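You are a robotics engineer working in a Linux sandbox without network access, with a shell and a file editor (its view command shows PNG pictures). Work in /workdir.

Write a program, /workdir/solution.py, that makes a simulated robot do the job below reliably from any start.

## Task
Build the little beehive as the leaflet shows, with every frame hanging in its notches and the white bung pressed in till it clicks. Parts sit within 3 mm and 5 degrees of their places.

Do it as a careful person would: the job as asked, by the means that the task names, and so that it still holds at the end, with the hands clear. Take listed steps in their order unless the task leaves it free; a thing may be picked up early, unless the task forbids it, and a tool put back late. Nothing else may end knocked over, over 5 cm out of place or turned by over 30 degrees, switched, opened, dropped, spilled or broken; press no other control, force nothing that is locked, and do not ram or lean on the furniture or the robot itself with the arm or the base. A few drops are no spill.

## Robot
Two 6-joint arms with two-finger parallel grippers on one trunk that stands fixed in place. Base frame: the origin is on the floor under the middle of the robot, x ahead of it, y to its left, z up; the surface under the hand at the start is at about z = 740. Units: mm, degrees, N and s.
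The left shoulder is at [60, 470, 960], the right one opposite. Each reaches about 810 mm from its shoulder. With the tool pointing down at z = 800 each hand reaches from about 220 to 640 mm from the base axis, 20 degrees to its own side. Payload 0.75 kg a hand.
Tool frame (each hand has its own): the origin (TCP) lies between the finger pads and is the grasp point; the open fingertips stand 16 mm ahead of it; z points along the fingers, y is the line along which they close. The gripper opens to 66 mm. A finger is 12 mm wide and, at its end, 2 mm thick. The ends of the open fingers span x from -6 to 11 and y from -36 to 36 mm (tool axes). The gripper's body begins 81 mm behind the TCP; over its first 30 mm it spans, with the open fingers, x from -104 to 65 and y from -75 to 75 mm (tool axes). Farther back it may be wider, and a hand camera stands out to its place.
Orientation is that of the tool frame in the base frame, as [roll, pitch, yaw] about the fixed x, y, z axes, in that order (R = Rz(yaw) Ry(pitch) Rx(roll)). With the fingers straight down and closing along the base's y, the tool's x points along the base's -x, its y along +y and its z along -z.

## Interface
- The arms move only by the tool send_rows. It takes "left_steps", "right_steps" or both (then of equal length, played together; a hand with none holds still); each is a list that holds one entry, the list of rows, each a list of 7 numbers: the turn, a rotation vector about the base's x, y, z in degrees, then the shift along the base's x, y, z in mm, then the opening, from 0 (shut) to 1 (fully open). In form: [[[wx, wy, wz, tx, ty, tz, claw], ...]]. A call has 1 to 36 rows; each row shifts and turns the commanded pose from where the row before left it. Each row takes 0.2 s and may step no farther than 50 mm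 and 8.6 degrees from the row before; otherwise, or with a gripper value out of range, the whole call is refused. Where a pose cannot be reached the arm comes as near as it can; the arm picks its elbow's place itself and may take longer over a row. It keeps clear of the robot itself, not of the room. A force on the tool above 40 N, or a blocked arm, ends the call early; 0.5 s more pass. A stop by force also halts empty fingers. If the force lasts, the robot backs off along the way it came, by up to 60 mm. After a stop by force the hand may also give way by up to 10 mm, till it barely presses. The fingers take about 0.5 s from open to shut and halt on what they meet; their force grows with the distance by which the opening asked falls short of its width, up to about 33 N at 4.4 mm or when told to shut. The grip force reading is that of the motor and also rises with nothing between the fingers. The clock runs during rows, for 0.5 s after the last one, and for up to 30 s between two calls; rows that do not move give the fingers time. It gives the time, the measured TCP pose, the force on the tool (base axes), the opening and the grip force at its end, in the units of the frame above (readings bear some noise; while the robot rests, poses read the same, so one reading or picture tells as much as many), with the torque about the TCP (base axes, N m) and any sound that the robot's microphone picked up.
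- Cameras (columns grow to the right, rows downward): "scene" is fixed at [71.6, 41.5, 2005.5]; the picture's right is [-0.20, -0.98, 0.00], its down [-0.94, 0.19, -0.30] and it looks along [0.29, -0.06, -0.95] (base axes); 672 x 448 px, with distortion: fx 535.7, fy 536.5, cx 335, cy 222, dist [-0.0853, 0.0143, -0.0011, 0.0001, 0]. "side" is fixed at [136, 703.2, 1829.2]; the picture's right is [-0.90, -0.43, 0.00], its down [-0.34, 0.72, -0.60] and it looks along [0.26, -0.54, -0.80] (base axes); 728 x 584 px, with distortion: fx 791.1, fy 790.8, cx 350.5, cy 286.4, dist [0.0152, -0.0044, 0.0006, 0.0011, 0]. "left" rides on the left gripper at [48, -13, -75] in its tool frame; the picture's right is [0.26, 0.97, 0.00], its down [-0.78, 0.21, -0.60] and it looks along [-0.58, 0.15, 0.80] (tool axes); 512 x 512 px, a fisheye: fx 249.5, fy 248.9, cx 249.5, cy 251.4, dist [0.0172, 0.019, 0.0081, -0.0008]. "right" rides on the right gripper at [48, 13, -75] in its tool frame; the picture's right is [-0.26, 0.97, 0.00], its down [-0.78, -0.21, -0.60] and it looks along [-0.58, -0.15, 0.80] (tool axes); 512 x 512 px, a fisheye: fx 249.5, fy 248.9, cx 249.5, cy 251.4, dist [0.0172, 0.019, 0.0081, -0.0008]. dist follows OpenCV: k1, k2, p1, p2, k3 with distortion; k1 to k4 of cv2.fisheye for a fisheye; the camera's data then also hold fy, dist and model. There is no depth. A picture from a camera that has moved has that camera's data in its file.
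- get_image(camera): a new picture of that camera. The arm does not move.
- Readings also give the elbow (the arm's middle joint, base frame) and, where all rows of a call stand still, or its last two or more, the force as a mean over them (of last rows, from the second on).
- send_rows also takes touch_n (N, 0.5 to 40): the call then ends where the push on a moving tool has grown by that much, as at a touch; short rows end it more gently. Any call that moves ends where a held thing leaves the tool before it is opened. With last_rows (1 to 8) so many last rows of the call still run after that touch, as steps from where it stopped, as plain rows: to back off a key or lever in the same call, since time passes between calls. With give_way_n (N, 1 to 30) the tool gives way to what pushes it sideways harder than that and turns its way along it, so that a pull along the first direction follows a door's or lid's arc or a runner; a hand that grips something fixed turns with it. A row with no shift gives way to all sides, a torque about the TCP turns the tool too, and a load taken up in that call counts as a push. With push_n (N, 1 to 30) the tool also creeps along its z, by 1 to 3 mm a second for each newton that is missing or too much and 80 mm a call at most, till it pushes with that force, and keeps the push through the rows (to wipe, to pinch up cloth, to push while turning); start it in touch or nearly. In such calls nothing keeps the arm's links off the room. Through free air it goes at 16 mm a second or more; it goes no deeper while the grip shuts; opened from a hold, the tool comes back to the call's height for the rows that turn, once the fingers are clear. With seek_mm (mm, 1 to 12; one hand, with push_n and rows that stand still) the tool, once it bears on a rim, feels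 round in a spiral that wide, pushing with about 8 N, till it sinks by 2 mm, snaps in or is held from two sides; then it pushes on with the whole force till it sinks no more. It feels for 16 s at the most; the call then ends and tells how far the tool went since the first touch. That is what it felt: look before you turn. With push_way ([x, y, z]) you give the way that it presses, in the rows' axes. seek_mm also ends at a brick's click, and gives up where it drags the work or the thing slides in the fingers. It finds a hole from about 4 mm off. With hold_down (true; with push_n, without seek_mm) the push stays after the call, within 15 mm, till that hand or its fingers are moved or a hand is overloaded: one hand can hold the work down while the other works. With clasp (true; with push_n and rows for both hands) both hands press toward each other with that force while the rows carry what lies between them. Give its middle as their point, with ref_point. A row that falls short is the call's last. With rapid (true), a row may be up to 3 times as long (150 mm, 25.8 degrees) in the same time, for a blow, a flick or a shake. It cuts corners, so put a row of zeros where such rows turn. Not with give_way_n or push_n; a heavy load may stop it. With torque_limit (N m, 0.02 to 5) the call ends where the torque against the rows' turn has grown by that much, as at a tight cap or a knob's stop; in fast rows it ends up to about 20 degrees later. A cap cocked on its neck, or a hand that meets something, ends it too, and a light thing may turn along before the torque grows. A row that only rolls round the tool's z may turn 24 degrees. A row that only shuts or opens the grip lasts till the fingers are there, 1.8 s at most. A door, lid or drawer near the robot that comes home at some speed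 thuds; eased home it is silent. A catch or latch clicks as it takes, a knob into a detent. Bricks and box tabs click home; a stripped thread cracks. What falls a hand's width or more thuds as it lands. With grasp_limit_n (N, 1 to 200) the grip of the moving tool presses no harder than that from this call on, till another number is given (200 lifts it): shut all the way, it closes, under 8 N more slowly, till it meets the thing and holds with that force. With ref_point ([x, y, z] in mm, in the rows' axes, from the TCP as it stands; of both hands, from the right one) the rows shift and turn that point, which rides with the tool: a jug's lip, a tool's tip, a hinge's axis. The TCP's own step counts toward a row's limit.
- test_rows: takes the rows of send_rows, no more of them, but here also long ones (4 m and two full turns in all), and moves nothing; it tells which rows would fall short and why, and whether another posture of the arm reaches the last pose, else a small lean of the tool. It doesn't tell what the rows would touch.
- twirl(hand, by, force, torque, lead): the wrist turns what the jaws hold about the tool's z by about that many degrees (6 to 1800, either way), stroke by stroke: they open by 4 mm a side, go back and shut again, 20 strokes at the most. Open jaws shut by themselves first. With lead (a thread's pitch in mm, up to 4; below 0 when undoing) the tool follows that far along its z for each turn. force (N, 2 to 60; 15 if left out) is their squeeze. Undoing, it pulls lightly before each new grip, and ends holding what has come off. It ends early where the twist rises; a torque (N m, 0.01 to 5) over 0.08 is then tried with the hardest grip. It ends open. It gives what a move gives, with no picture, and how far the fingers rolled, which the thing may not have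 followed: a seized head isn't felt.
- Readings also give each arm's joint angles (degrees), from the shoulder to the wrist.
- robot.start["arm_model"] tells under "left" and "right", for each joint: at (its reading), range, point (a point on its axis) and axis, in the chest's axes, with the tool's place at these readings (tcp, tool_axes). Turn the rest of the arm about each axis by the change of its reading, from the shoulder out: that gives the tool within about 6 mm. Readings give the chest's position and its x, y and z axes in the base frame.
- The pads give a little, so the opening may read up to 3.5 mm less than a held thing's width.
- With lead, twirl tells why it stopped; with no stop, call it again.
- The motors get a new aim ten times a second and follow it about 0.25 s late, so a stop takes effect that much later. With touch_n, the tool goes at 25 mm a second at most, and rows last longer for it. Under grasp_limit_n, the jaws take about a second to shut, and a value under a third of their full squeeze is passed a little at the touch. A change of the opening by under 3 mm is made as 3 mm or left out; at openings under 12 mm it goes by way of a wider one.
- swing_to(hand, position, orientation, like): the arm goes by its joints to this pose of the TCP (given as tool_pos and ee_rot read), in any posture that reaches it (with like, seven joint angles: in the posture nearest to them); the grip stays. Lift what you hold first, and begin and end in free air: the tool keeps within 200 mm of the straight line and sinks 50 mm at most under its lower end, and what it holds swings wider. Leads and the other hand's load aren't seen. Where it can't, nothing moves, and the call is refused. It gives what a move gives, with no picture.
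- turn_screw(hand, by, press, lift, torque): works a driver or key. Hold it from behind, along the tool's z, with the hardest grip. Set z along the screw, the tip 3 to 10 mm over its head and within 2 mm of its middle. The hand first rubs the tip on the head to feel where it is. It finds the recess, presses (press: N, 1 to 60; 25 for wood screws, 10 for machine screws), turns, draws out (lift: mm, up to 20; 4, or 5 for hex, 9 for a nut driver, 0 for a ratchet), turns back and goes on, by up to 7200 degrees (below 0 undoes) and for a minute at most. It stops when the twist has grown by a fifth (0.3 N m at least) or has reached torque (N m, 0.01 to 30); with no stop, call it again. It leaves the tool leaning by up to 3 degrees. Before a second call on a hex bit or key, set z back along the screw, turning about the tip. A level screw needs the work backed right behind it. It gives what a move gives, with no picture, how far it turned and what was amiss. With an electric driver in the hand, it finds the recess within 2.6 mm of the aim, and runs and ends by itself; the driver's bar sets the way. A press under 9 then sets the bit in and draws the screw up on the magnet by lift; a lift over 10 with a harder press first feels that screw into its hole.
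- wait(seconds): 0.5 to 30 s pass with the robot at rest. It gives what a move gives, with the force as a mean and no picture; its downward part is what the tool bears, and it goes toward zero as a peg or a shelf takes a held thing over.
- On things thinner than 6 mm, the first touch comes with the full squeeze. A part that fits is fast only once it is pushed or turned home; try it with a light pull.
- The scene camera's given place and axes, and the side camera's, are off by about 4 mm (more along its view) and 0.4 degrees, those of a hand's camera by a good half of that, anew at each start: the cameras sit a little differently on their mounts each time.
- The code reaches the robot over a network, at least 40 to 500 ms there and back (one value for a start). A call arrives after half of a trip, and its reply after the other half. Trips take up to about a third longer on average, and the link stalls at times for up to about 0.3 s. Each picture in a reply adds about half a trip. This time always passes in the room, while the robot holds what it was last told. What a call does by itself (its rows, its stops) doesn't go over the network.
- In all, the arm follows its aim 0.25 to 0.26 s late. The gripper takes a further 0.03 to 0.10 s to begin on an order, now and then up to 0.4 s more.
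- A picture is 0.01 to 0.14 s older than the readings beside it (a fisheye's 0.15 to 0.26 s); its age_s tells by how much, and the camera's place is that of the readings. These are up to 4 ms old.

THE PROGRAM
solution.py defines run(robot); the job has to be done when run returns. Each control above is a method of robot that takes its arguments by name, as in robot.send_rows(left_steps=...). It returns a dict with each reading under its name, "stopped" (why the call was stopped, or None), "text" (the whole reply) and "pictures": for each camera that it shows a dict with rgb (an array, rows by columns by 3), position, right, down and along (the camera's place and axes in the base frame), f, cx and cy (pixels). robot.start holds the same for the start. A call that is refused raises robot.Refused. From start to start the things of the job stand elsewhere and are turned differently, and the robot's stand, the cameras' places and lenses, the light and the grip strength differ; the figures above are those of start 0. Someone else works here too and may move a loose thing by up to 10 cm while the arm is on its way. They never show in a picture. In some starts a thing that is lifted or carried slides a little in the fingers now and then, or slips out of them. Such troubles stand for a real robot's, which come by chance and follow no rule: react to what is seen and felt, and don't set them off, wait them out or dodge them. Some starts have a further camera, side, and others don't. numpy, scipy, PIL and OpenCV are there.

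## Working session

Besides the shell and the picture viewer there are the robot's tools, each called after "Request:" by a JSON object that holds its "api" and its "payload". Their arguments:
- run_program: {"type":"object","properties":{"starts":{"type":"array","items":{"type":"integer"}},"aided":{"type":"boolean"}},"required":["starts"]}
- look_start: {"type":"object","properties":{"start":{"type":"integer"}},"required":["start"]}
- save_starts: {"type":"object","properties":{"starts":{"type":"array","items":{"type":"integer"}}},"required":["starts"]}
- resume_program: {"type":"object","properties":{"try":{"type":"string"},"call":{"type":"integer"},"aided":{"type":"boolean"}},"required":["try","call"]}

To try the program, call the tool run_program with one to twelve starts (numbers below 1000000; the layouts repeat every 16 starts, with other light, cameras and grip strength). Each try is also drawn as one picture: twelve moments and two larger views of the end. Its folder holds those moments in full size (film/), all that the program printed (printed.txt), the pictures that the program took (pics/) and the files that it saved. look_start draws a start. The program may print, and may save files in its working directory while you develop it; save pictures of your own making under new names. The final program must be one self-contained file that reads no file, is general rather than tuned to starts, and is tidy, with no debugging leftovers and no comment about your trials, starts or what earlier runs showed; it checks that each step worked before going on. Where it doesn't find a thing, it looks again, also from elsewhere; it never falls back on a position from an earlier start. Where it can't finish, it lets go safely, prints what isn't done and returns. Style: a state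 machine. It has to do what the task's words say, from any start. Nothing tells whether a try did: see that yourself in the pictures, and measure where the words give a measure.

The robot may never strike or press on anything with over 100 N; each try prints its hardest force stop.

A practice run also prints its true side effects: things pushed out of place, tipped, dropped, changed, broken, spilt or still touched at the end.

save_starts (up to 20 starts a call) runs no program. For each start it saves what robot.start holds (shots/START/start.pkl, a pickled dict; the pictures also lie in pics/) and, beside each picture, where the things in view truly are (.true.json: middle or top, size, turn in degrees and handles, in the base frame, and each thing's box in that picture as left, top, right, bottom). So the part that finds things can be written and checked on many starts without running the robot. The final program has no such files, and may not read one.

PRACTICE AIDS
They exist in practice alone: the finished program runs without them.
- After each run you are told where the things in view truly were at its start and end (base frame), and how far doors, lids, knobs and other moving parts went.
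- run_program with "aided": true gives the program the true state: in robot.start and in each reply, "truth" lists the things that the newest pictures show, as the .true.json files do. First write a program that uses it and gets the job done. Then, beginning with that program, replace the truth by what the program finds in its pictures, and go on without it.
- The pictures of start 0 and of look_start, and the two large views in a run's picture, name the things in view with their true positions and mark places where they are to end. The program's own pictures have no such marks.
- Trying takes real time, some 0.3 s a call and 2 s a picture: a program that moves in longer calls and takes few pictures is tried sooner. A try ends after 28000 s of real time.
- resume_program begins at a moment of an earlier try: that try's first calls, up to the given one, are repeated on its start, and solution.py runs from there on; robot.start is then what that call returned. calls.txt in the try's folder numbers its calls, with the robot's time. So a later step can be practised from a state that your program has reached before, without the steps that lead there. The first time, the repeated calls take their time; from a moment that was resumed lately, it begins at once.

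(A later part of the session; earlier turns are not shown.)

```bash
cd /workdir; cat src/e_find.py
```

```text
# ---------------------------------------------------------------------------------------------------- finding things

WORK_AREA = np.array([(120, -700), (1000, 600)])
WHOLE_AREA = np.c_[WORK_AREA[[0, 1, 1, 0], 0], WORK_AREA[[0, 0, 1, 1], 1]]


class Template:
    """Points with their materials on a thing, and just outside its outline, as seen from each of many sides."""
    INSIDE, OUTSIDE, GRID = 140, 90, 80

    def __init__(self, parts, rng):
        corners = np.vstack([apply(T, shape.corners) for shape, T in parts])
        self.middle, self.radius = (corners.min(0) + corners.max(0)) / 2, norm(np.ptp(corners, axis=0)) / 2
        up, around = np.linspace(0.995, 0.35, 36), np.arange(36) * 2.4
        self.sides = np.c_[np.sqrt(1 - up * up) * np.cos(around), np.sqrt(1 - up * up) * np.sin(around), up]
        self.points, self.material = map(np.array, zip(*(self.view(parts, side, rng) for side in self.sides)))

    def view(self, parts, side, rng):
        eye, right = self.middle + 1000 * side, unit(np.cross(side, (0, 0, 1)))
        ticks, cell = np.linspace(-self.radius - 12, self.radius + 12, self.GRID, retstep=True)
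        rays = unit(ticks[:, None, None] * right + ticks[:, None] * np.cross(side, right) - 1000 * side).reshape(-1, 3)
        depth, body, material, _ = cast(rays, [(shape, pose(-eye) @ T) for shape, T in parts])
        gap, (row, column) = ndimage.distance_transform_edt(body.reshape(self.GRID, -1) < 0, cell, return_indices=True)
        chance = (body >= 0) * (np.bincount(material, body >= 0)[material] + 10) ** -0.85     # rare colours tell most
        chance[np.isin(material, [MATERIALS.index('lime'), MATERIALS.index('pine'), BACKGROUND])] /= 3.5
        chosen = np.r_[rng.choice(len(rays), self.INSIDE, p=chance / chance.sum()),
                       np.resize(rng.permutation(np.flatnonzero((gap > 4) & (gap < 13))), self.OUTSIDE)]
        source = (row * self.GRID + column).ravel()[chosen]
        return np.float32(eye + rays[chosen] * depth[source, None]), material[source]


def table_spots(picture, rays, height=TABLE_Z):
    eye = picture.camera.pose
    rays = rays @ eye[:3, :3].T
    return eye[:2, 3] + rays[:, :2] * (height - eye[2, 3]) / np.minimum(rays[:, 2:], -0.05)


def table_outline(picture):
    """The convex outline of the wood that a picture shows in front of the robot."""
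    wood = np.uint8(likeness()[MATERIALS.index('table'), colour_bin(picture.logs)] > 0.3)
    label = cv2.connectedComponents(cv2.morphologyEx(wood, cv2.MORPH_OPEN, np.ones((9, 9))))[1]
    row, column = np.nonzero(label)
    spots, label = table_spots(picture, picture.rays(np.c_[column, row])), label[row, column]
    near = np.isin(label, label[norm(spots - WORK_AREA.mean(0), axis=1) < 400])
    return cv2.convexHull(np.float32(spots[near & margin_in(WHOLE_AREA, spots, 0)]))[:, 0]


def margin_in(hull, spots, margin):
    """Which spots lie so far inside a convex outline."""
    inward = unit(np.roll(hull, -1, 0) - hull)[:, ::-1] * (-1, 1)
    return (spots @ inward.T - (hull * inward).sum(1)).min(1) > margin


class Finder:
    """Searches a whole picture for a thing that rests on the table, by its colours and outline."""

    def __init__(self, picture, table, rng):
        self.picture, self.table, self.rng = picture, table, rng
        self.bins = colour_bin(picture.logs)
        self.pixels = np.indices(self.bins.shape)[::-1, ::2, ::2].reshape(2, -1).T
        self.rays = picture.rays(self.pixels)
        self.open = picture.hidden == 0
        over_table = margin_in(table, table_spots(picture, self.rays), 0)
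        count = np.bincount(self.bins[::2, ::2].ravel(), over_table + 0.01, np.prod(COLOUR_BINS)).reshape(COLOUR_BINS)
        common = ndimage.gaussian_filter(count / count.sum(), (1, 1.8, 1.8)).ravel()
        telling = likeness() / likeness().sum(1, keepdims=True) / (common + 2e-5)
        bare = likeness()[MATERIALS.index('table')] ** 0.3
        self.odds = np.minimum(np.log(telling + 0.25 + (1 - bare) * likeness() ** 0.15), 2)
        self.odds[BACKGROUND] = 2 * bare - 1

    def leave_out(self, bodies):
        """Pixels that these bodies account for count neither for nor against another."""
        covered = np.zeros(self.bins.shape, np.uint8)
        column, row = self.pixels[cast(self.rays, placed(bodies, inverse(self.picture.camera.pose)))[1] >= 0].T
        covered[row, column] = 1
        self.open &= cv2.dilate(covered, np.ones((4, 4))) == 0

    def score(self, template, guesses):
        """How well the picture bears out guesses (x, y, yaw) of the template's middle."""
        eye = self.picture.camera.pose
        turns = Rotation.from_euler('z', guesses[:, 2:], degrees=True).as_matrix()
        offset = np.c_[guesses[:, :2], np.full(len(guesses), template.middle[2])] - eye[:3, 3]
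        side = (np.einsum('nij,ni->nj', turns, offset) @ template.sides.T).argmin(1)
        points = (template.points[side] - template.middle) @ (eye[:3, :3].T @ turns).transpose(0, 2, 1)
        pixels = np.rint(self.picture.project(points + (offset @ eye[:3, :3])[:, None])).astype(int)
        inside = np.clip(pixels, 0, self.picture.size - 1)
        row, column = inside[..., 1], inside[..., 0]
        bins, counts = self.bins[row, column], self.open[row, column] & (inside == pixels).all(2)
        own, table = self.odds[template.material[side], bins] * counts, self.odds[BACKGROUND, bins] * counts
        score = own[:, :template.INSIDE].mean(1) + (0.7 * table - 0.5 * np.maximum(own, 0))[:, template.INSIDE:].mean(1)
        return np.where(margin_in(self.table, guesses[:, :2], 14), score, -1)

    def guesses(self, template, count, spot, within, turn):
        """Places that put some point of the thing on a pixel of that point's colour."""
        spots = table_spots(self.picture, self.rays, template.middle[2])
        column, row = self.pixels.T
        usable = self.open[row, column] & margin_in(self.table, spots, -20)
        usable &= norm(spots - spot, axis=1) < within + template.radius
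        points, materials = template.points[:, :template.INSIDE], template.material[:, :template.INSIDE]
        kinds = np.setdiff1d(materials, BACKGROUND)
        found = [np.zeros((0, 3))]
        for material in kinds:
            chance = usable * np.maximum(self.odds[material, self.bins[row, column]], 0) ** 4
            if chance.any():
                rays = self.rng.choice(self.rays, count // len(kinds), p=chance / chance.sum())
                point = self.rng.choice(points[materials == material], len(rays))
                yaw = self.rng.uniform(-turn, turn, (len(rays), 1))
                lever = Rotation.from_euler('z', yaw, degrees=True).apply(template.middle - point)
                found.append(np.c_[table_spots(self.picture, rays, point[:, 2:]) + lever[:, :2], yaw])
        found = np.vstack(found)
        return found[margin_in(self.table, found[:, :2], 5) & (norm(found[:, :2] - spot, axis=1) < within)]

    def climb(self, template, guesses, count, steps):
        """Improves the best few of some guesses that differ from each other."""
        guesses = guesses[np.argsort(-self.score(template, guesses))]
        scale, peaks = np.array([1, 1, np.degrees(1 / template.radius)]), []
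        while len(guesses) and len(peaks) < count:
            best, off = guesses[:1], guesses - guesses[0]
            guesses = guesses[(norm(off[:, :2], axis=1) > 20) | (abs(wrap(off[:, 2])) > 40 * scale[2])]
            for step in steps:
                near = np.vstack([best, self.rng.choice(best, 60) + self.rng.normal(0, step, (60, 3)) * scale])
                best = near[np.argsort(-self.score(template, near))[:5]]
            peaks.append(best[0])
        return np.array(peaks)

    def find(self, parts, spot, within, turn):
        """Scores and shifts over the table that fit these (shape, pose) pairs to the picture."""
        template = Template(parts, self.rng)
        guesses = self.guesses(template, 5000, spot, within, turn)
        if not len(guesses):
            return []
        guesses = self.climb(template, self.climb(template, guesses, 25, (20, 12, 7)), 5, (10, 6, 4, 2.5, 1.5))
        scores = self.score(template, guesses)
        return [(score, at(x, y, 0, yaw) @ at(*-template.middle[:2]))
                for score, (x, y, yaw) in zip(scores, guesses) if score > max(0.3, scores.max() - 0.6)]


class Clues:
    """How much each pixel of a picture speaks for each material, against what the known things would show there."""

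    def __init__(self, picture, known, table):
        self.picture, self.eye, bins = picture, picture.camera.pose, colour_bin(picture.logs)
        rays = picture.rays(np.indices(bins.shape)[::-1].reshape(2, -1).T)
        depth, body, material, _ = cast(rays, placed(known, inverse(self.eye)))
        material[(body < 0) & margin_in(table, table_spots(picture, rays), 0)] = MATERIALS.index('table')
        suits = np.log(likeness() ** 0.4 + 0.1)
        self.depth, self.bins, self.suits = depth.reshape(bins.shape), bins, suits
        self.expected = suits[material.reshape(bins.shape), bins]

    def odds(self, points, materials):
        """How much the picture speaks for these materials at these points of the room."""
        seen = apply(inverse(self.eye), points)
        pixels = np.rint(self.picture.project(seen)).astype(int)
        inside = np.clip(pixels, 0, self.picture.size - 1)
        at_pixels = inside[..., 1], inside[..., 0]
        counts = (inside == pixels).all(-1) & (norm(seen, axis=-1) < self.depth[at_pixels] + 3)
        counts &= self.picture.hidden[at_pixels] == 0
        return counts * (self.suits[materials, self.bins[at_pixels]] - self.expected[at_pixels])


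class FallFinder:
    """Searches the clues of several pictures at once for a part that may lie or lean in any way."""
    SAMPLES = 400

    def __init__(self, shape, rng):
        areas = shape.half.prod(1, keepdims=True) / shape.half
        solid, axis = np.unravel_index(rng.choice(areas.size, self.SAMPLES, p=areas.ravel() / areas.sum()), areas.shape)
        spots, across = rng.uniform(-1, 1, (self.SAMPLES, 3)), np.eye(3)[axis]
        normals = across * np.sign(spots)
        points = shape.middle[solid] + shape.half[solid] * np.where(across, normals, spots)
        outer = np.all([shape.material_at(points + step * normals) < 0 for step in range(1, 32, 2)], 0)
        self.middle, self.rng, self.clues = shape.bounds.mean(0), rng, []
        self.points, self.normals = points[outer] - self.middle, normals[outer]
        self.material = shape.material[solid[outer]]

    def score(self, spots, turns, count):
        """How well the pictures bear out the part's first so many points, with its middle at spots and so turned."""
        matrices, total = turns.inv().as_matrix(), 0
        points, normals = self.points[:count] @ matrices + spots[:, None], self.normals[:count] @ matrices
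        for clues in self.clues:
            facing = np.maximum((unit(clues.eye[:3, 3] - points) * normals).sum(2), 0)
            total += (clues.odds(points, self.material[:count]) * facing).mean(1)
        return total / len(self.clues) - (points[..., 2] < TABLE_Z - 2).mean(1)

    def guesses(self, spot, count):
        """Places that put some point of the part where the pictures show that point's colour."""
        rng, trials = self.rng, 40 * count
        marks = np.c_[rng.normal(spot[:2], 100, (trials, 2)), TABLE_Z + rng.triangular(0, 0, 160, trials)]
        which = rng.integers(len(self.points), size=trials)
        votes = sum(clues.odds(marks, self.material[which]) for clues in self.clues)
        chosen = np.argsort(-votes)[np.int32(600 * rng.random(count) ** 3)]
        turns = (Rotation.from_euler('z', rng.uniform(0, 2 * np.pi, (count, 1)))
                 * Rotation.from_rotvec(rng.normal(0, 0.35, (count, 3)) * rng.integers(2, size=(count, 1)))
                 * Rotation.create_group('O')[rng.integers(24, size=count)])
        return marks[chosen] - turns.apply(self.points[which[chosen]]), turns

    def find(self, spot):
        """The likeliest few poses near a spot, with their scores."""
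        (spots, turns), radius = self.guesses(spot, 6000), norm(self.points, axis=1).mean()
        best = np.argsort(-self.score(spots, turns, 80))[:40]
        for step in np.geomspace(0.2, 0.02, 14):
            tries = np.repeat(best, 20)
            moves = self.rng.normal(0, step, (2, len(tries), 3)) * (np.arange(len(tries)) % 20 > 0)[:, None]
            spots, turns = spots[tries] + radius * moves[0], turns[tries] * Rotation.from_rotvec(moves[1])
            scores = self.score(spots, turns, 200)
            best = scores.reshape(-1, 20).argmax(1) + np.arange(0, len(tries), 20)
        return [(scores[i], pose(spots[i], turns[i].as_rotvec(degrees=True)) @ pose(-self.middle))
                for i in best[np.argsort(-scores[best])]]
```

```bash
cd /workdir; cat src/f_arm.py src/g_grips.py
```

```text
# ---------------------------------------------------------------------------------------------------- arms

class Setback(Exception):
    """A step did not work as meant."""


class Lost(Setback):
    """A thing that the job needs can't be found or taken."""


FULL_OPENING = 66.0
FINGERTIP = np.array([3.4, 0, 15.7])
PAD = pose(FINGERTIP - (0, 0, 8))
# Cuts through a finger: z, x from, x to, how far the inner face stands back, how far the outer one stands out.
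FINGER_CUTS = np.array([(-73, -23, 22, 5, 29), (-51, -29, 28, 4, 26), (-34, -22, 19, 3, 23), (-16, -15, 15, 2, 16.5),
                        (0, -8, 11, 1, 8.5), (15.8, -2, 9, 0, 2)])
MODELS['hand'] = [box('robot', (-40, 24), 78, (-104, -73)), box('robot', (-40, 24), 45, (-230, -104)),
                  box('robot', (-116, -40), 23, (-138, -96)), box('robot', (24, 64), 24, (-92, -72)),
                  box('robot', 26, 32, (-73, -34)), box('robot', 16, 22, (-34, -8)),
                  box('robot', (-6, 10), 12, (-8, 16))]


@functools.lru_cache(None)
def skin(kind, step=9):
    """Points all over a model, to test it against others."""
    shape, points = shape_of(kind), []
    for middle, half, is_round in zip(shape.middle, shape.half, shape.round):
        grid = np.array(list(itertools.product(*(np.linspace(-1, 1, int(2 * h / step) + 2) for h in half))))
        grid = grid[abs(grid).max(1) == 1]
        if is_round:
            grid[:, :2] /= np.maximum(norm(grid[:, :2], axis=1, keepdims=True), 1)
        points.append(middle + half * grid)
    return np.vstack(points)


@functools.lru_cache(None)
def hand_skin(opening):
    """Points all over the gripper at this opening, in the tool's axes."""
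    body = skin('hand', 16)
    points = list(body[body[:, 2] < -70])
    for z in np.r_[np.linspace(15.8, -10, 9), np.linspace(-16, -70, 9)]:
        low, high, inner, outer = (np.interp(z, FINGER_CUTS[:, 0], column) for column in FINGER_CUTS.T[1:])
        across = [(x, outer) for x in np.linspace(low, high, int((high - low) / 6) + 2)]
        across += itertools.product((low, high), np.linspace(inner, outer, int((outer - inner) / 6) + 2)[:-1])
        points += [(x, side * (opening / 2 + y), z) for x, y in across for side in (-1, 1)]
    return np.array(points)


def tool_pose(tip, yaw, tilt):
    """The tool with its fingertips here, pointing down and tilted toward the yaw, its camera underneath."""
    return at(*tip, yaw) @ turned(y=180 - tilt) @ pose(-FINGERTIP)


def burden(q, load):
    """A measure of the torque that an arm in these postures and its load put on the shoulder."""
    elbow = UPPER_ARM * np.sin(np.radians(q[..., 1] + ELBOW_SET))
    wrist = FOREARM * np.sin(np.radians(q[..., 1] + q[..., 2]))
    return 2.9 * elbow + 1.7 * wrist + 0.09 * (WEIGHT.get(load.kind, 0) if load else 0) * (elbow + wrist + 100)


class Arm:
    """One arm. It is steered by joint angles, with the lead that each joint's friction asks for."""
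    WOBBLE = np.array([0.25, 0.25, 0.25, 0.08, 0.08, 0.08])
    STICKY = np.array([0, 1, 1, 0, 0, 0])
    FRICTION = np.array([(-0.1, -0.41, -0.5, -0.05, -0.11, -0.06), (0.1, 0.45, 0.48, 0.05, 0.11, 0.06)])
    # More lead for each 100 mm of lever by which the wrist and the tool weigh on a joint.
    ARM_SAG = np.array([(0, 0.355, 0, 0, 0, 0), (0, 0.11, 0.15, 0, 0, 0)])
    HAND_SAG = np.array([(0, 0.094, 0.035, 0.22, 0.11, 0), (0, 0.04, 0.026, 0.22, 0.12, 0)])
    RANGE = (-173, -102, 23, -173, -103, -173), (173, 69.5, 176, 173, 125, 173)

    def __init__(self, robot, trunk, side):
        self.robot, self.side, belief = robot, side, trunk.belief
        self.shoulder = Frame(belief, trunk, pose(SHOULDER[side]), (3, 2, 2, 0.4, 0.4, 0.01))
        self.joints = Joints(belief, self.shoulder)
        self.tool = Frame(belief, self.joints, np.eye(4), self.WOBBLE)
        self.camera = Camera(belief, self.tool, CAMERA_MOUNT[side], (2.5, 2.5, 2.5, 0.25, 0.25, 0.25))
        self.opening, self.load = FULL_OPENING, None
        self.parked = np.array([20 if side == 'left' else -20, -15, 100, 0, 75, 0])
        self.command, self.command_known = None, False
        self.learnt, self.drift, self.urge = np.zeros((2, 6)), np.zeros(6), np.zeros(6)
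        self.clicks, self.calibrated = 0, False
        self.note(robot.start)

    def note(self, reply):
        turn = Rotation.from_euler('xyz', reply[self.side + '_ee_rot'], degrees=True).as_rotvec(degrees=True)
        self.read(pose(reply[self.side + '_tool_pos'], turn))
        self.width, self.force = reply[self.side + '_gripper_width'], np.array(reply[self.side + '_contact_force'])
        self.clicks += any(sound in str(reply.get('heard')) for sound in ('snap', 'click'))
        return reply

    def read(self, T):
        q = joints_for(inverse(pose(SHOULDER[self.side])) @ T)
        kept = np.exp(-abs(q - self.joints.reading).max() / 4)
        P, slot = self.tool.belief.covariance, self.tool.slot
        P[slot] *= kept
        P[:, slot] *= kept
        self.tool.local = between(np.eye(4), self.tool.local, kept)
        self.tool.loosen(self.WOBBLE * np.sqrt(1 - kept ** 2))
        self.joints.read(q)

    def as_read(self, q):
        return pose(SHOULDER[self.side]) @ links(q)[-1]

    def pose_at(self, q):
        return self.shoulder.pose @ links(q + self.joints.error)[-1] @ self.tool.local

    def spine(self):
        """Points along the arm, from the shoulder to the tool."""
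        joints = apply(self.shoulder.pose, [T[:3, 3] for T in links(self.joints.reading)])
        return np.linspace(joints[:-1], joints[1:], 6).reshape(-1, 3)

    def posture(self, T):
        """The readings at which the tool truly has these poses."""
        return joints_for(inverse(self.shoulder.pose) @ T @ inverse(self.tool.local)) - self.joints.error

    def leads(self, q):
        """How far the command must lie from the reading to turn each joint down (row 0) or up (row 1)."""
        chain, weight = np.array(links(q)), WEIGHT.get(self.load.kind, 0.3) if self.load else 0
        outward = np.cross((0, 0, -0.01), np.einsum('nij,nj->ni', chain[:, :3, :3], JOINT_AXES))
        wrist, tool = (((end - chain)[:, :3, 3] * outward).sum(1) for end in chain[-2:])
        return self.learnt + self.drift + self.FRICTION - wrist * self.ARM_SAG - tool * self.HAND_SAG * (1 + weight / 2)

    def swing(self, q):
        """Goes to a posture by the robot's own planner, which also sets the command afresh."""
        T = self.as_read(q)
        angles = Rotation.from_matrix(T[:3, :3]).as_euler('xyz', degrees=True)
        mirror = -1 if self.side == 'left' else 1
        like = np.insert(q * (mirror, 1, 1, mirror, 1, mirror), 2, 0)
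        self.note(self.robot.swing_to(hand=self.side, position=T[:3, 3].tolist(), orientation=angles.tolist(),
                                      like=like.tolist()))
        self.command, self.command_known, self.urge = T, True, np.zeros(6)

    def send(self, rows):
        rows = [[*map(float, row), self.opening / FULL_OPENING] for row in rows]
        for first in range(0, len(rows), 36):
            reply = self.note(self.robot.send_rows(**{self.side + '_steps': [rows[first:first + 36]]}))
            trouble = reply['stopped'] or next((key for key in reply if 'out of reach' in key), None)
            if trouble:
                self.command, self.command_known, self.urge = self.as_read(self.joints.reading), False, np.zeros(6)
                raise Setback(f'the {self.side} arm stopped: {trouble}')

    def order(self):
        return joints_for(inverse(pose(SHOULDER[self.side])) @ self.command)

    def rows_to(self, order, step=45):
        """Rows that move the command to these joint angles. A burdened shoulder can lift only slowly."""
        order = np.clip(order + self.urge, *self.RANGE)
        T, rows = self.as_read(order), []
        distance, angle = apart(self.command, T)
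        lift = (self.order()[1] - order[1]) / np.interp(burden(order, self.load), (900, 1330, 1470), (5, 1.4, 0.2))
        for left in range(int(max(distance / step, angle / 8.4, lift)) + 1, 0, -1):
            here = self.command[:3, 3]      # the robot takes a row to 0.01 degrees and 0.1 mm
            turn, shift = np.round(turn_of(T @ inverse(self.command)) / left, 2), np.round((T[:3, 3] - here) / left, 1)
            self.command = pose(here + shift, turn) @ pose(-here) @ self.command
            rows.append(np.r_[turn, shift])
        return rows

    def follow(self, postures, urge=None):
        """Passes through postures and comes to rest softly. In touch with something, each joint is urged on
        by so many degrees; in free air the joints' friction is learnt on the way."""
        start = here = self.joints.reading
        order = self.order() - self.urge
        self.urge = np.zeros(6) if urge is None else urge
        self.drift = self.drift * np.exp(-abs(postures[-1] - start).max() / 15)
        before, last = [start, *postures][-2:]
        way, rows = np.zeros(6, int), []
        for q in (*postures[:-1], 0.7 * last + 0.3 * before, last):
            moves = abs(q - here) > 0.01
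            way, here = np.where(moves, np.sign(q - here), way), np.where(moves, q, here)
            lead = np.where(way < 0, *self.leads(q))
            if not rows:
                rows = self.rows_to(np.where(moves, start + lead, order))      # takes up the slack first
            order = np.where(moves, q + lead, order)
            rows += self.rows_to(order)
        hold = order + self.STICKY * abs(way) * 0.6 * (self.leads(last).mean(0) - lead)
        self.send(rows + [np.zeros(6)] * 2 + self.rows_to(order if self.urge.any() else hold))
        surprise = np.clip(order - self.joints.reading - lead, -0.8, 0.8) * abs(way)
        if urge is None:
            self.learnt = self.learnt + 0.08 * surprise * np.array([way < 0, way > 0])
            self.drift = self.drift + 0.25 * surprise

    def relax(self):
        """Stays where it is and presses on nothing."""
        self.urge = np.zeros(6)
        self.send(self.rows_to(self.joints.reading + self.leads(self.joints.reading).mean(0), 15))

    def line(self, *poses, start=None, spacing=15):
        """Postures along straight lines through true tool poses."""
        path = []
        for A, B in zip((self.tool.pose if start is None else start, *poses), poses):
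            distance, angle = apart(A, B)
            path += [between(A, B, part) for part in np.linspace(0, 1, int((distance + 3 * angle) / spacing) + 2)[1:]]
        return self.posture(np.array(path))

    def within_reach(self, T):
        """The pose, drawn level toward the shoulder if it is too far."""
        wrist = apply(T, (0, 0, -HAND)) - self.shoulder.pose[:3, 3]
        excess = norm(wrist[:2]) - np.sqrt(max(597 ** 2 - wrist[2] ** 2, 0))
        return at(*-max(excess, 0) * unit(wrist[:2])) @ T

    def eased(self, T):
        """The tool pose, swivelled round the pads as little as the arm needs to take it up."""
        poses = np.array([T @ PAD @ turned(y=angle) @ inverse(PAD) for angle in sorted(range(-12, 13), key=abs)])
        return poses[np.maximum(strain(self.posture(poses)), 1.08).argmin()]

    def can_follow(self, path):
        """Whether postures are safe to pass; a nearly straight wrist is, so long as no joint has to whirl."""
        q = np.vstack([self.joints.reading, path])
        smooth = q[1:, 4].min() > 4 and abs(np.diff(q, axis=0)).max() < 25
        q[:, 4] = np.maximum(q[:, 4], 14)
        return smooth and strain(q[1:]).max() < max(1.18, strain(q[0]))

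    def crossings(self, A, B):
        """Two ways from pose A to pose B: one that keeps a load upright, and one straight through the joints."""
        first, last = self.posture(A), self.posture(B)
        change = abs(last - first)
        parts = np.linspace(0, 1, int(max(norm(change[:3] / (4.2, 4.2, 6.5)), norm(change[3:]) / 8)) + 2)
        straight = first + parts[:, None] * (last - first)
        headings = [wrap(yaw_of(T @ turned(z=90)) - 90 - q[0]) + q[0] for T, q in ((A, first), (B, last))]
        upright, ends = [], [turned(z=-heading) @ T for heading, T in zip(headings, (A, B))]
        for part, q in zip(parts, straight):
            T = turned(z=np.interp(part, (0, 1), headings)) @ between(*ends, part)
            T[:3, 3] = apply(self.pose_at(q), (0, 0, -HAND)) + HAND * T[:3, 2]
            upright.append(T)
        return self.posture(np.array(upright)), straight

    def step_to(self, frame, goal):
        """The posture that brings a pose riding with the tool near its goal, sparing the joints that stick most."""
        tolerance = np.array([0.4, 0.4, 1.0, 0.6, 0.6, 0.25])
        miss, options = inverse(frame) @ goal, []
        miss = np.r_[miss[:3, 3], turn_of(miss)] / tolerance
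        for shoulder, elbow in itertools.product((0, 1), repeat=2):
            J = adjoint(inverse(frame)) @ self.joints.own_motion() / tolerance[:, None] * (1, shoulder, elbow, 1, 1, 1)
            step = np.linalg.solve(J.T @ J + 0.1 * np.eye(6), J.T @ miss)
            options.append((norm(miss - J @ step) ** 2 + 1.5 * shoulder + 0.8 * elbow, step))
        return self.joints.reading + min(options, key=lambda option: option[0])[1]

    def guide(self, local, goal, free=True, insist=False, within=0.6):
        """Moves an upright frame that rides with the tool straight to a goal. Insisting adds to the last push."""
        friction = self.learnt, self.drift
        if self.load and not free:
            goal = self.eased(goal @ inverse(local)) @ local
        for attempt in range(4 if free else 1):
            frame = self.tool.pose @ local
            (distance, angle), miss = apart(frame, goal), (goal - frame)[:3, 3]
            if attempt and miss[2] < -6:        # something is in the way
                self.learnt, self.drift = friction
                return
            if attempt and norm(miss / (within, within, 2.5)) < 1 and angle < 1:
                return
            far = distance + 3 * angle > 8
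            path = self.line(goal @ inverse(local), spacing=8) if far else [self.step_to(frame, goal)]
            if not self.can_follow(path):
                raise Setback(f'the {self.side} arm is at the end of its reach')
            self.follow(path, None if free else self.urge + insist * (path[-1] - self.joints.reading))

    def push(self, local, goal, least=-np.inf):
        """Pushes a frame that rides with the tool down on a goal, harder and harder, till something has clicked
        and the push has reached the least force."""
        for _ in range(20):
            if self.clicks and self.force[2] >= least or norm(self.force) > 34:
                return
            height = (self.tool.pose @ local - goal)[2, 3]
            self.guide(local, at(z=max(height - 3, -5)) @ goal, free=False, insist=True)

    def rise(self, height):
        self.follow(self.line(self.within_reach(at(z=height) @ self.tool.pose), spacing=10))

    def open_to(self, opening):
        self.opening = float(np.clip(opening, 0, FULL_OPENING))
        self.send([np.zeros(6)] * 3)


# ---------------------------------------------------------------------------------------------------- seats and grips

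# A stop on the way down: its height and tolerance, the part's shift and lean along the seat's x and across it,
# whether the part is in free air there, and how much too high it may stay.
Station = collections.namedtuple('Station', 'height within along across free spare',
                                 defaults=((0, 0), (0, 0), False, 0))


class Seat:
    """A part's place: the poses that count, the stations on the way down to it, the least and the most height
    from which the part slides home by itself, how true it must be held there, and the kind of part whose play
    moves the place."""

    def __init__(self, kind, place, yaws, approach, slide=(0, 0), within=2.5, guide=None):
        self.kind, self.axes, self.poses = kind, place, [place @ turned(z=yaw) for yaw in yaws]
        self.approach, (self.least_slide, self.most_slide), self.within, self.guide = approach, slide, within, guide

    def stations(self, place, slide, side):
        """The stations down to where the part is let go, with its poses; if it leans, one side's corner leads."""
        def offset(s):
            return pose((side * s.along[0], s.across[0], s.height), (s.across[1], side * s.along[1], 0))

        last = Station(slide, self.within, free=self.least_slide > 0, spare=max(self.most_slide - slide - 4, 0))
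        stations = [s for s in self.approach if s.height > slide + 4] + [last]
        return [(s, self.axes @ offset(s) @ inverse(self.axes) @ place) for s in stations]

    def hive(self):
        """What stands before this part goes in."""
        earlier = LEAFLET[:LEAFLET.index(self)]
        return [(shape_of('floor'), np.eye(4))] + [(shape_of(seat.kind), seat.poses[0]) for seat in earlier]


def in_air(height, within, along=(0, 0), across=(0, 0)):
    return Station(height, within, along, across, free=True)


def corner_first(lean, foot=FLOOR_TOP):
    """One corner enters between the posts and is moved up to them, and the other corner follows."""
    rim = POST_TOP - foot
    return [in_air(rim + 14, 1.0, (-2.5, lean)), in_air(rim + 1.5, 1.8, (-2, lean)),
            in_air(rim - 0.5, 1.0, (0.6, lean)), Station(rim - 14, 2.5, (0.5, 0.6 * lean)),
            Station(rim - 38, 2.5), Station(rim - 81, 2.5)]


# The gate's foot is laid against the wall, and then it too goes into its rails corner first.
INTO_RAILS = [in_air(112, 3, across=(-9, 0)), in_air(62, 2, (-2, 8), (-5, 3)), in_air(44, 1.2, (-2, 8), (-0.5, 3)),
              Station(41, 2.5, (-2, 8), (1.5, 3)), Station(36.5, 2.5, (-2, 8), (1.5, 3)),
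              Station(35, 2.5, (1.5, 8), (1.2, 3)), Station(26, 2.5, (0.8, 3), (0.6, 2), spare=2)]
# The feeder enters well clear of the posts, and comes down between them and the floor's ridge.
BEHIND_RIDGE = [in_air(140, 2, across=(-5.5, 0)), in_air(106, 1.2, across=(-5.5, 0)), in_air(70, 2, across=(-2.5, 0)),
                in_air(11, 1.1)]
EITHER = (0, 180)
LEAFLET = [
    Seat('side wall', at(0, 62, FLOOR_TOP), [0], corner_first(3.5), slide=(0, 40)),
    Seat('side wall', at(0, -62, FLOOR_TOP), [0], corner_first(3.5), slide=(0, 40)),
    Seat('end wall', at(107, 0, FLOOR_TOP, -90), EITHER, corner_first(5.5), slide=(0, 40)),
    Seat('entrance wall', at(-107, 0, FLOOR_TOP, -90), [0], corner_first(5.5), slide=(0, 40)),
    Seat('gate', at(-114.5, 0, FLOOR_TOP, -90), [0], INTO_RAILS, slide=(0, 12), guide='entrance wall'),
    Seat('feeder', at(77.6, 0, FLOOR_TOP, -90), (90, 270), BEHIND_RIDGE, slide=(4, 4), within=0.9),
    Seat('excluder', at(EXCLUDER_NOTCH, 0, WALL_TOP), EITHER, [in_air(106, 1.2), in_air(70, 1.8), in_air(13, 0.9)],
         slide=(0, 4), within=1.3, guide='side wall'),
    *(Seat('frame', at(x, 0, WALL_TOP), EITHER, [in_air(98, 1.8), in_air(50, 2.5), in_air(13, 0.9)],
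           slide=(0, 4), within=1.3, guide='side wall') for x in FRAME_NOTCHES),
    Seat('crown board', at(z=WALL_TOP), [0], corner_first(3, foot=WALL_TOP)),
    Seat('bung', at(HOLE_X, 0, WALL_TOP), range(0, 360, 30), [in_air(35, 2), in_air(10, 0.7)], guide='crown board'),
    Seat('roof', at(z=POST_TOP - 30), EITHER, [in_air(50, 3), in_air(36, 1.6), in_air(5, 1.2)]),
]
# The height at which the free hand's camera aims while a part goes in, and how near it may come.
WATCHING = {'gate': (50, 150), 'crown board': (110, 210), 'roof': (90, 270)}

# Ridges to take a thing by: middle of the top, yaw, width, places along it, depth of the tips, depth per cos(tilt).
HANDLES = {
    'side wall': [((0, 0, 100), 0, 10, range(-75, 76, 15), 20, 12)],
    'end wall': [((0, 0, 100), 0, 10, range(-40, 41, 10), 12, 12)],
    'entrance wall': [((0, 0, 100), 0, 10, range(-40, 41, 10), 12, 12)],
    'gate': [((0, -9, 51.5), 90, 24, [0], 10, 3)],
    'feeder': [((0, 0, 84), 0, 11, (-5, 0, 5), 10, 3), ((15.5, 0, 84), 90, 2.6, (-20, 20), 12, 3),
               ((-15.5, 0, 84), 90, 2.6, (-20, 20), 12, 3)],
    'excluder': [((0, 0, 0), 90, 8, range(-40, 41, 10), 10.5, 3)],
    'frame': [((0, 0, 0), 90, 18, range(-40, 41, 10), 10, 2)],
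    'crown board': [((0, 0, 21.6), 0, 16, range(-20, 21, 10), 13, 0)],
    'bung': [((0, 0, 19.6), yaw, 30, [0], 9.5, 0) for yaw in range(0, 180, 30)],
    'roof': [((0, 0, 55), 0, 17, range(-20, 21, 5), 15.5, 0)],
    'floor': [((x, y, POST_TOP), yaw, 23.4, (0, 6, 12), 20, 3)
              for x in (-107, 107) for y in (-62, 62) for yaw in (0, 90)],
}
WEIGHT = {'side wall': 1.0, 'end wall': 0.55, 'entrance wall': 0.55, 'feeder': 0.6, 'crown board': 1.0, 'roof': 3.0,
          'floor': 10.0}
TILTS = (-20, 0, 10, 20, 30, 40, 50, 60, 68)
HOVER = 55
MOST_BURDEN = 1420


class Grip:
    """Where the tool is in a thing's axes while it holds the thing, with the fingers shut on it or loosely round it."""

    def __init__(self, tool, width, cost=0, shut=True):
        self.tool, self.width, self.cost, self.shut = tool, width, cost, shut

    def room(self, T, obstacles, gap):
        """The gripper's clearance, opened by this gap, while the thing is at T."""
        return clearance(apply(T @ self.tool, hand_skin(round(min(self.width + gap, FULL_OPENING)))), obstacles, 8)


@functools.lru_cache(None)
def grips_of(kind):
    grips = []
    for top, yaw, width, places, depth, more in HANDLES[kind]:
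        for side, place, tilt in itertools.product((0, 180), places, TILTS):
            sin, cos = np.sin(np.radians(tilt)), np.cos(np.radians(tilt))
            tool = at(*top, yaw + side) @ tool_pose((place, 0, 5.5 * abs(sin) - depth - more * cos), 0, tilt)
            lever = norm((tool @ PAD)[:2, 3] - (top[:2] if kind == 'floor' else 0)) * WEIGHT.get(kind, 0.4)
            grip = Grip(tool, width, (lever / 50) ** 2 + ((tilt - 15) / 55) ** 2)
            if grip.room(np.eye(4), [(shape_of(kind), np.eye(4))], 5) > 1:
                grips.append(grip)
    return grips


@functools.lru_cache(None)
def ways_into(seat):
    """(grip, the part's pose in the hive, the height at which the fingers let go, cost) for all that fit."""
    ways = []
    for grip, T in itertools.product(grips_of(seat.kind), seat.poses):
        for slide in np.unique(np.linspace(seat.least_slide, seat.most_slide, 5 if seat.most_slide > 10 else 2)):
            room = grip.room(at(z=slide) @ T, seat.hive, 4)
            if room > 1:
                ways.append((grip, T, slide, grip.cost + 0.4 * slide / max(seat.most_slide, 1) + max(0, 4 - room) / 6))
                break
    return ways


def effort(q):
    """The cost of working in these postures."""
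    awkward = strain(q)
    return np.where(awkward < 1, 2 * awkward ** 4, np.inf)


def picks_of(arm, part, obstacles):
    """The cost, and the part's lean, for each grip by which an arm can take a part from where it is.
    A wall that is too far away can be tipped toward the arm in its rack."""
    grips, picks = grips_of(part.kind), {}
    tools = np.array([grip.tool for grip in grips])
    in_rack = part.root.kind == 'rack'
    lift = 25 if in_rack or part.root.kind in ('block', part.kind) else 100
    for lean in (0, -7, 7, -13, 13) if in_rack else (0,):
        T = part.pose @ turned(x=lean)
        low, high = (arm.posture(T @ at(z=z) @ tools) for z in (0, lift))
        costs = np.maximum(effort(low), effort(high)) / 2 + (lean / 8) ** 2
        if not part.parent:
            costs[burden(low, part) > MOST_BURDEN] = np.inf
        for grip, cost in zip(grips, costs):
            if (cost < picks.get(grip, [np.inf])[0] and grip.room(T, obstacles, 12 + 3.5 * abs(lean)) > 1.5
                    and grip.room(at(z=HOVER) @ T, obstacles, FULL_OPENING) > 6):
                picks[grip] = cost, lean
    return picks


def hooks_of(kind):
    """Grips that are rolled toward either finger: too skew to lift a thing, but good to draw it over the table."""
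    hooks = []
    for grip, roll in itertools.product(grips_of(kind), (-30, -20, -10, 0, 10, 20, 30)):
        rise = (grip.width / 2 + 7) * abs(np.sin(np.radians(roll)))
        tool = at(z=rise) @ grip.tool @ pose(FINGERTIP, (roll, 0, 0)) @ pose(-FINGERTIP)
        hooks.append(Grip(tool, grip.width + abs(roll) / 4, grip.cost + (roll / 20) ** 2, shut=not roll))
    return hooks
```

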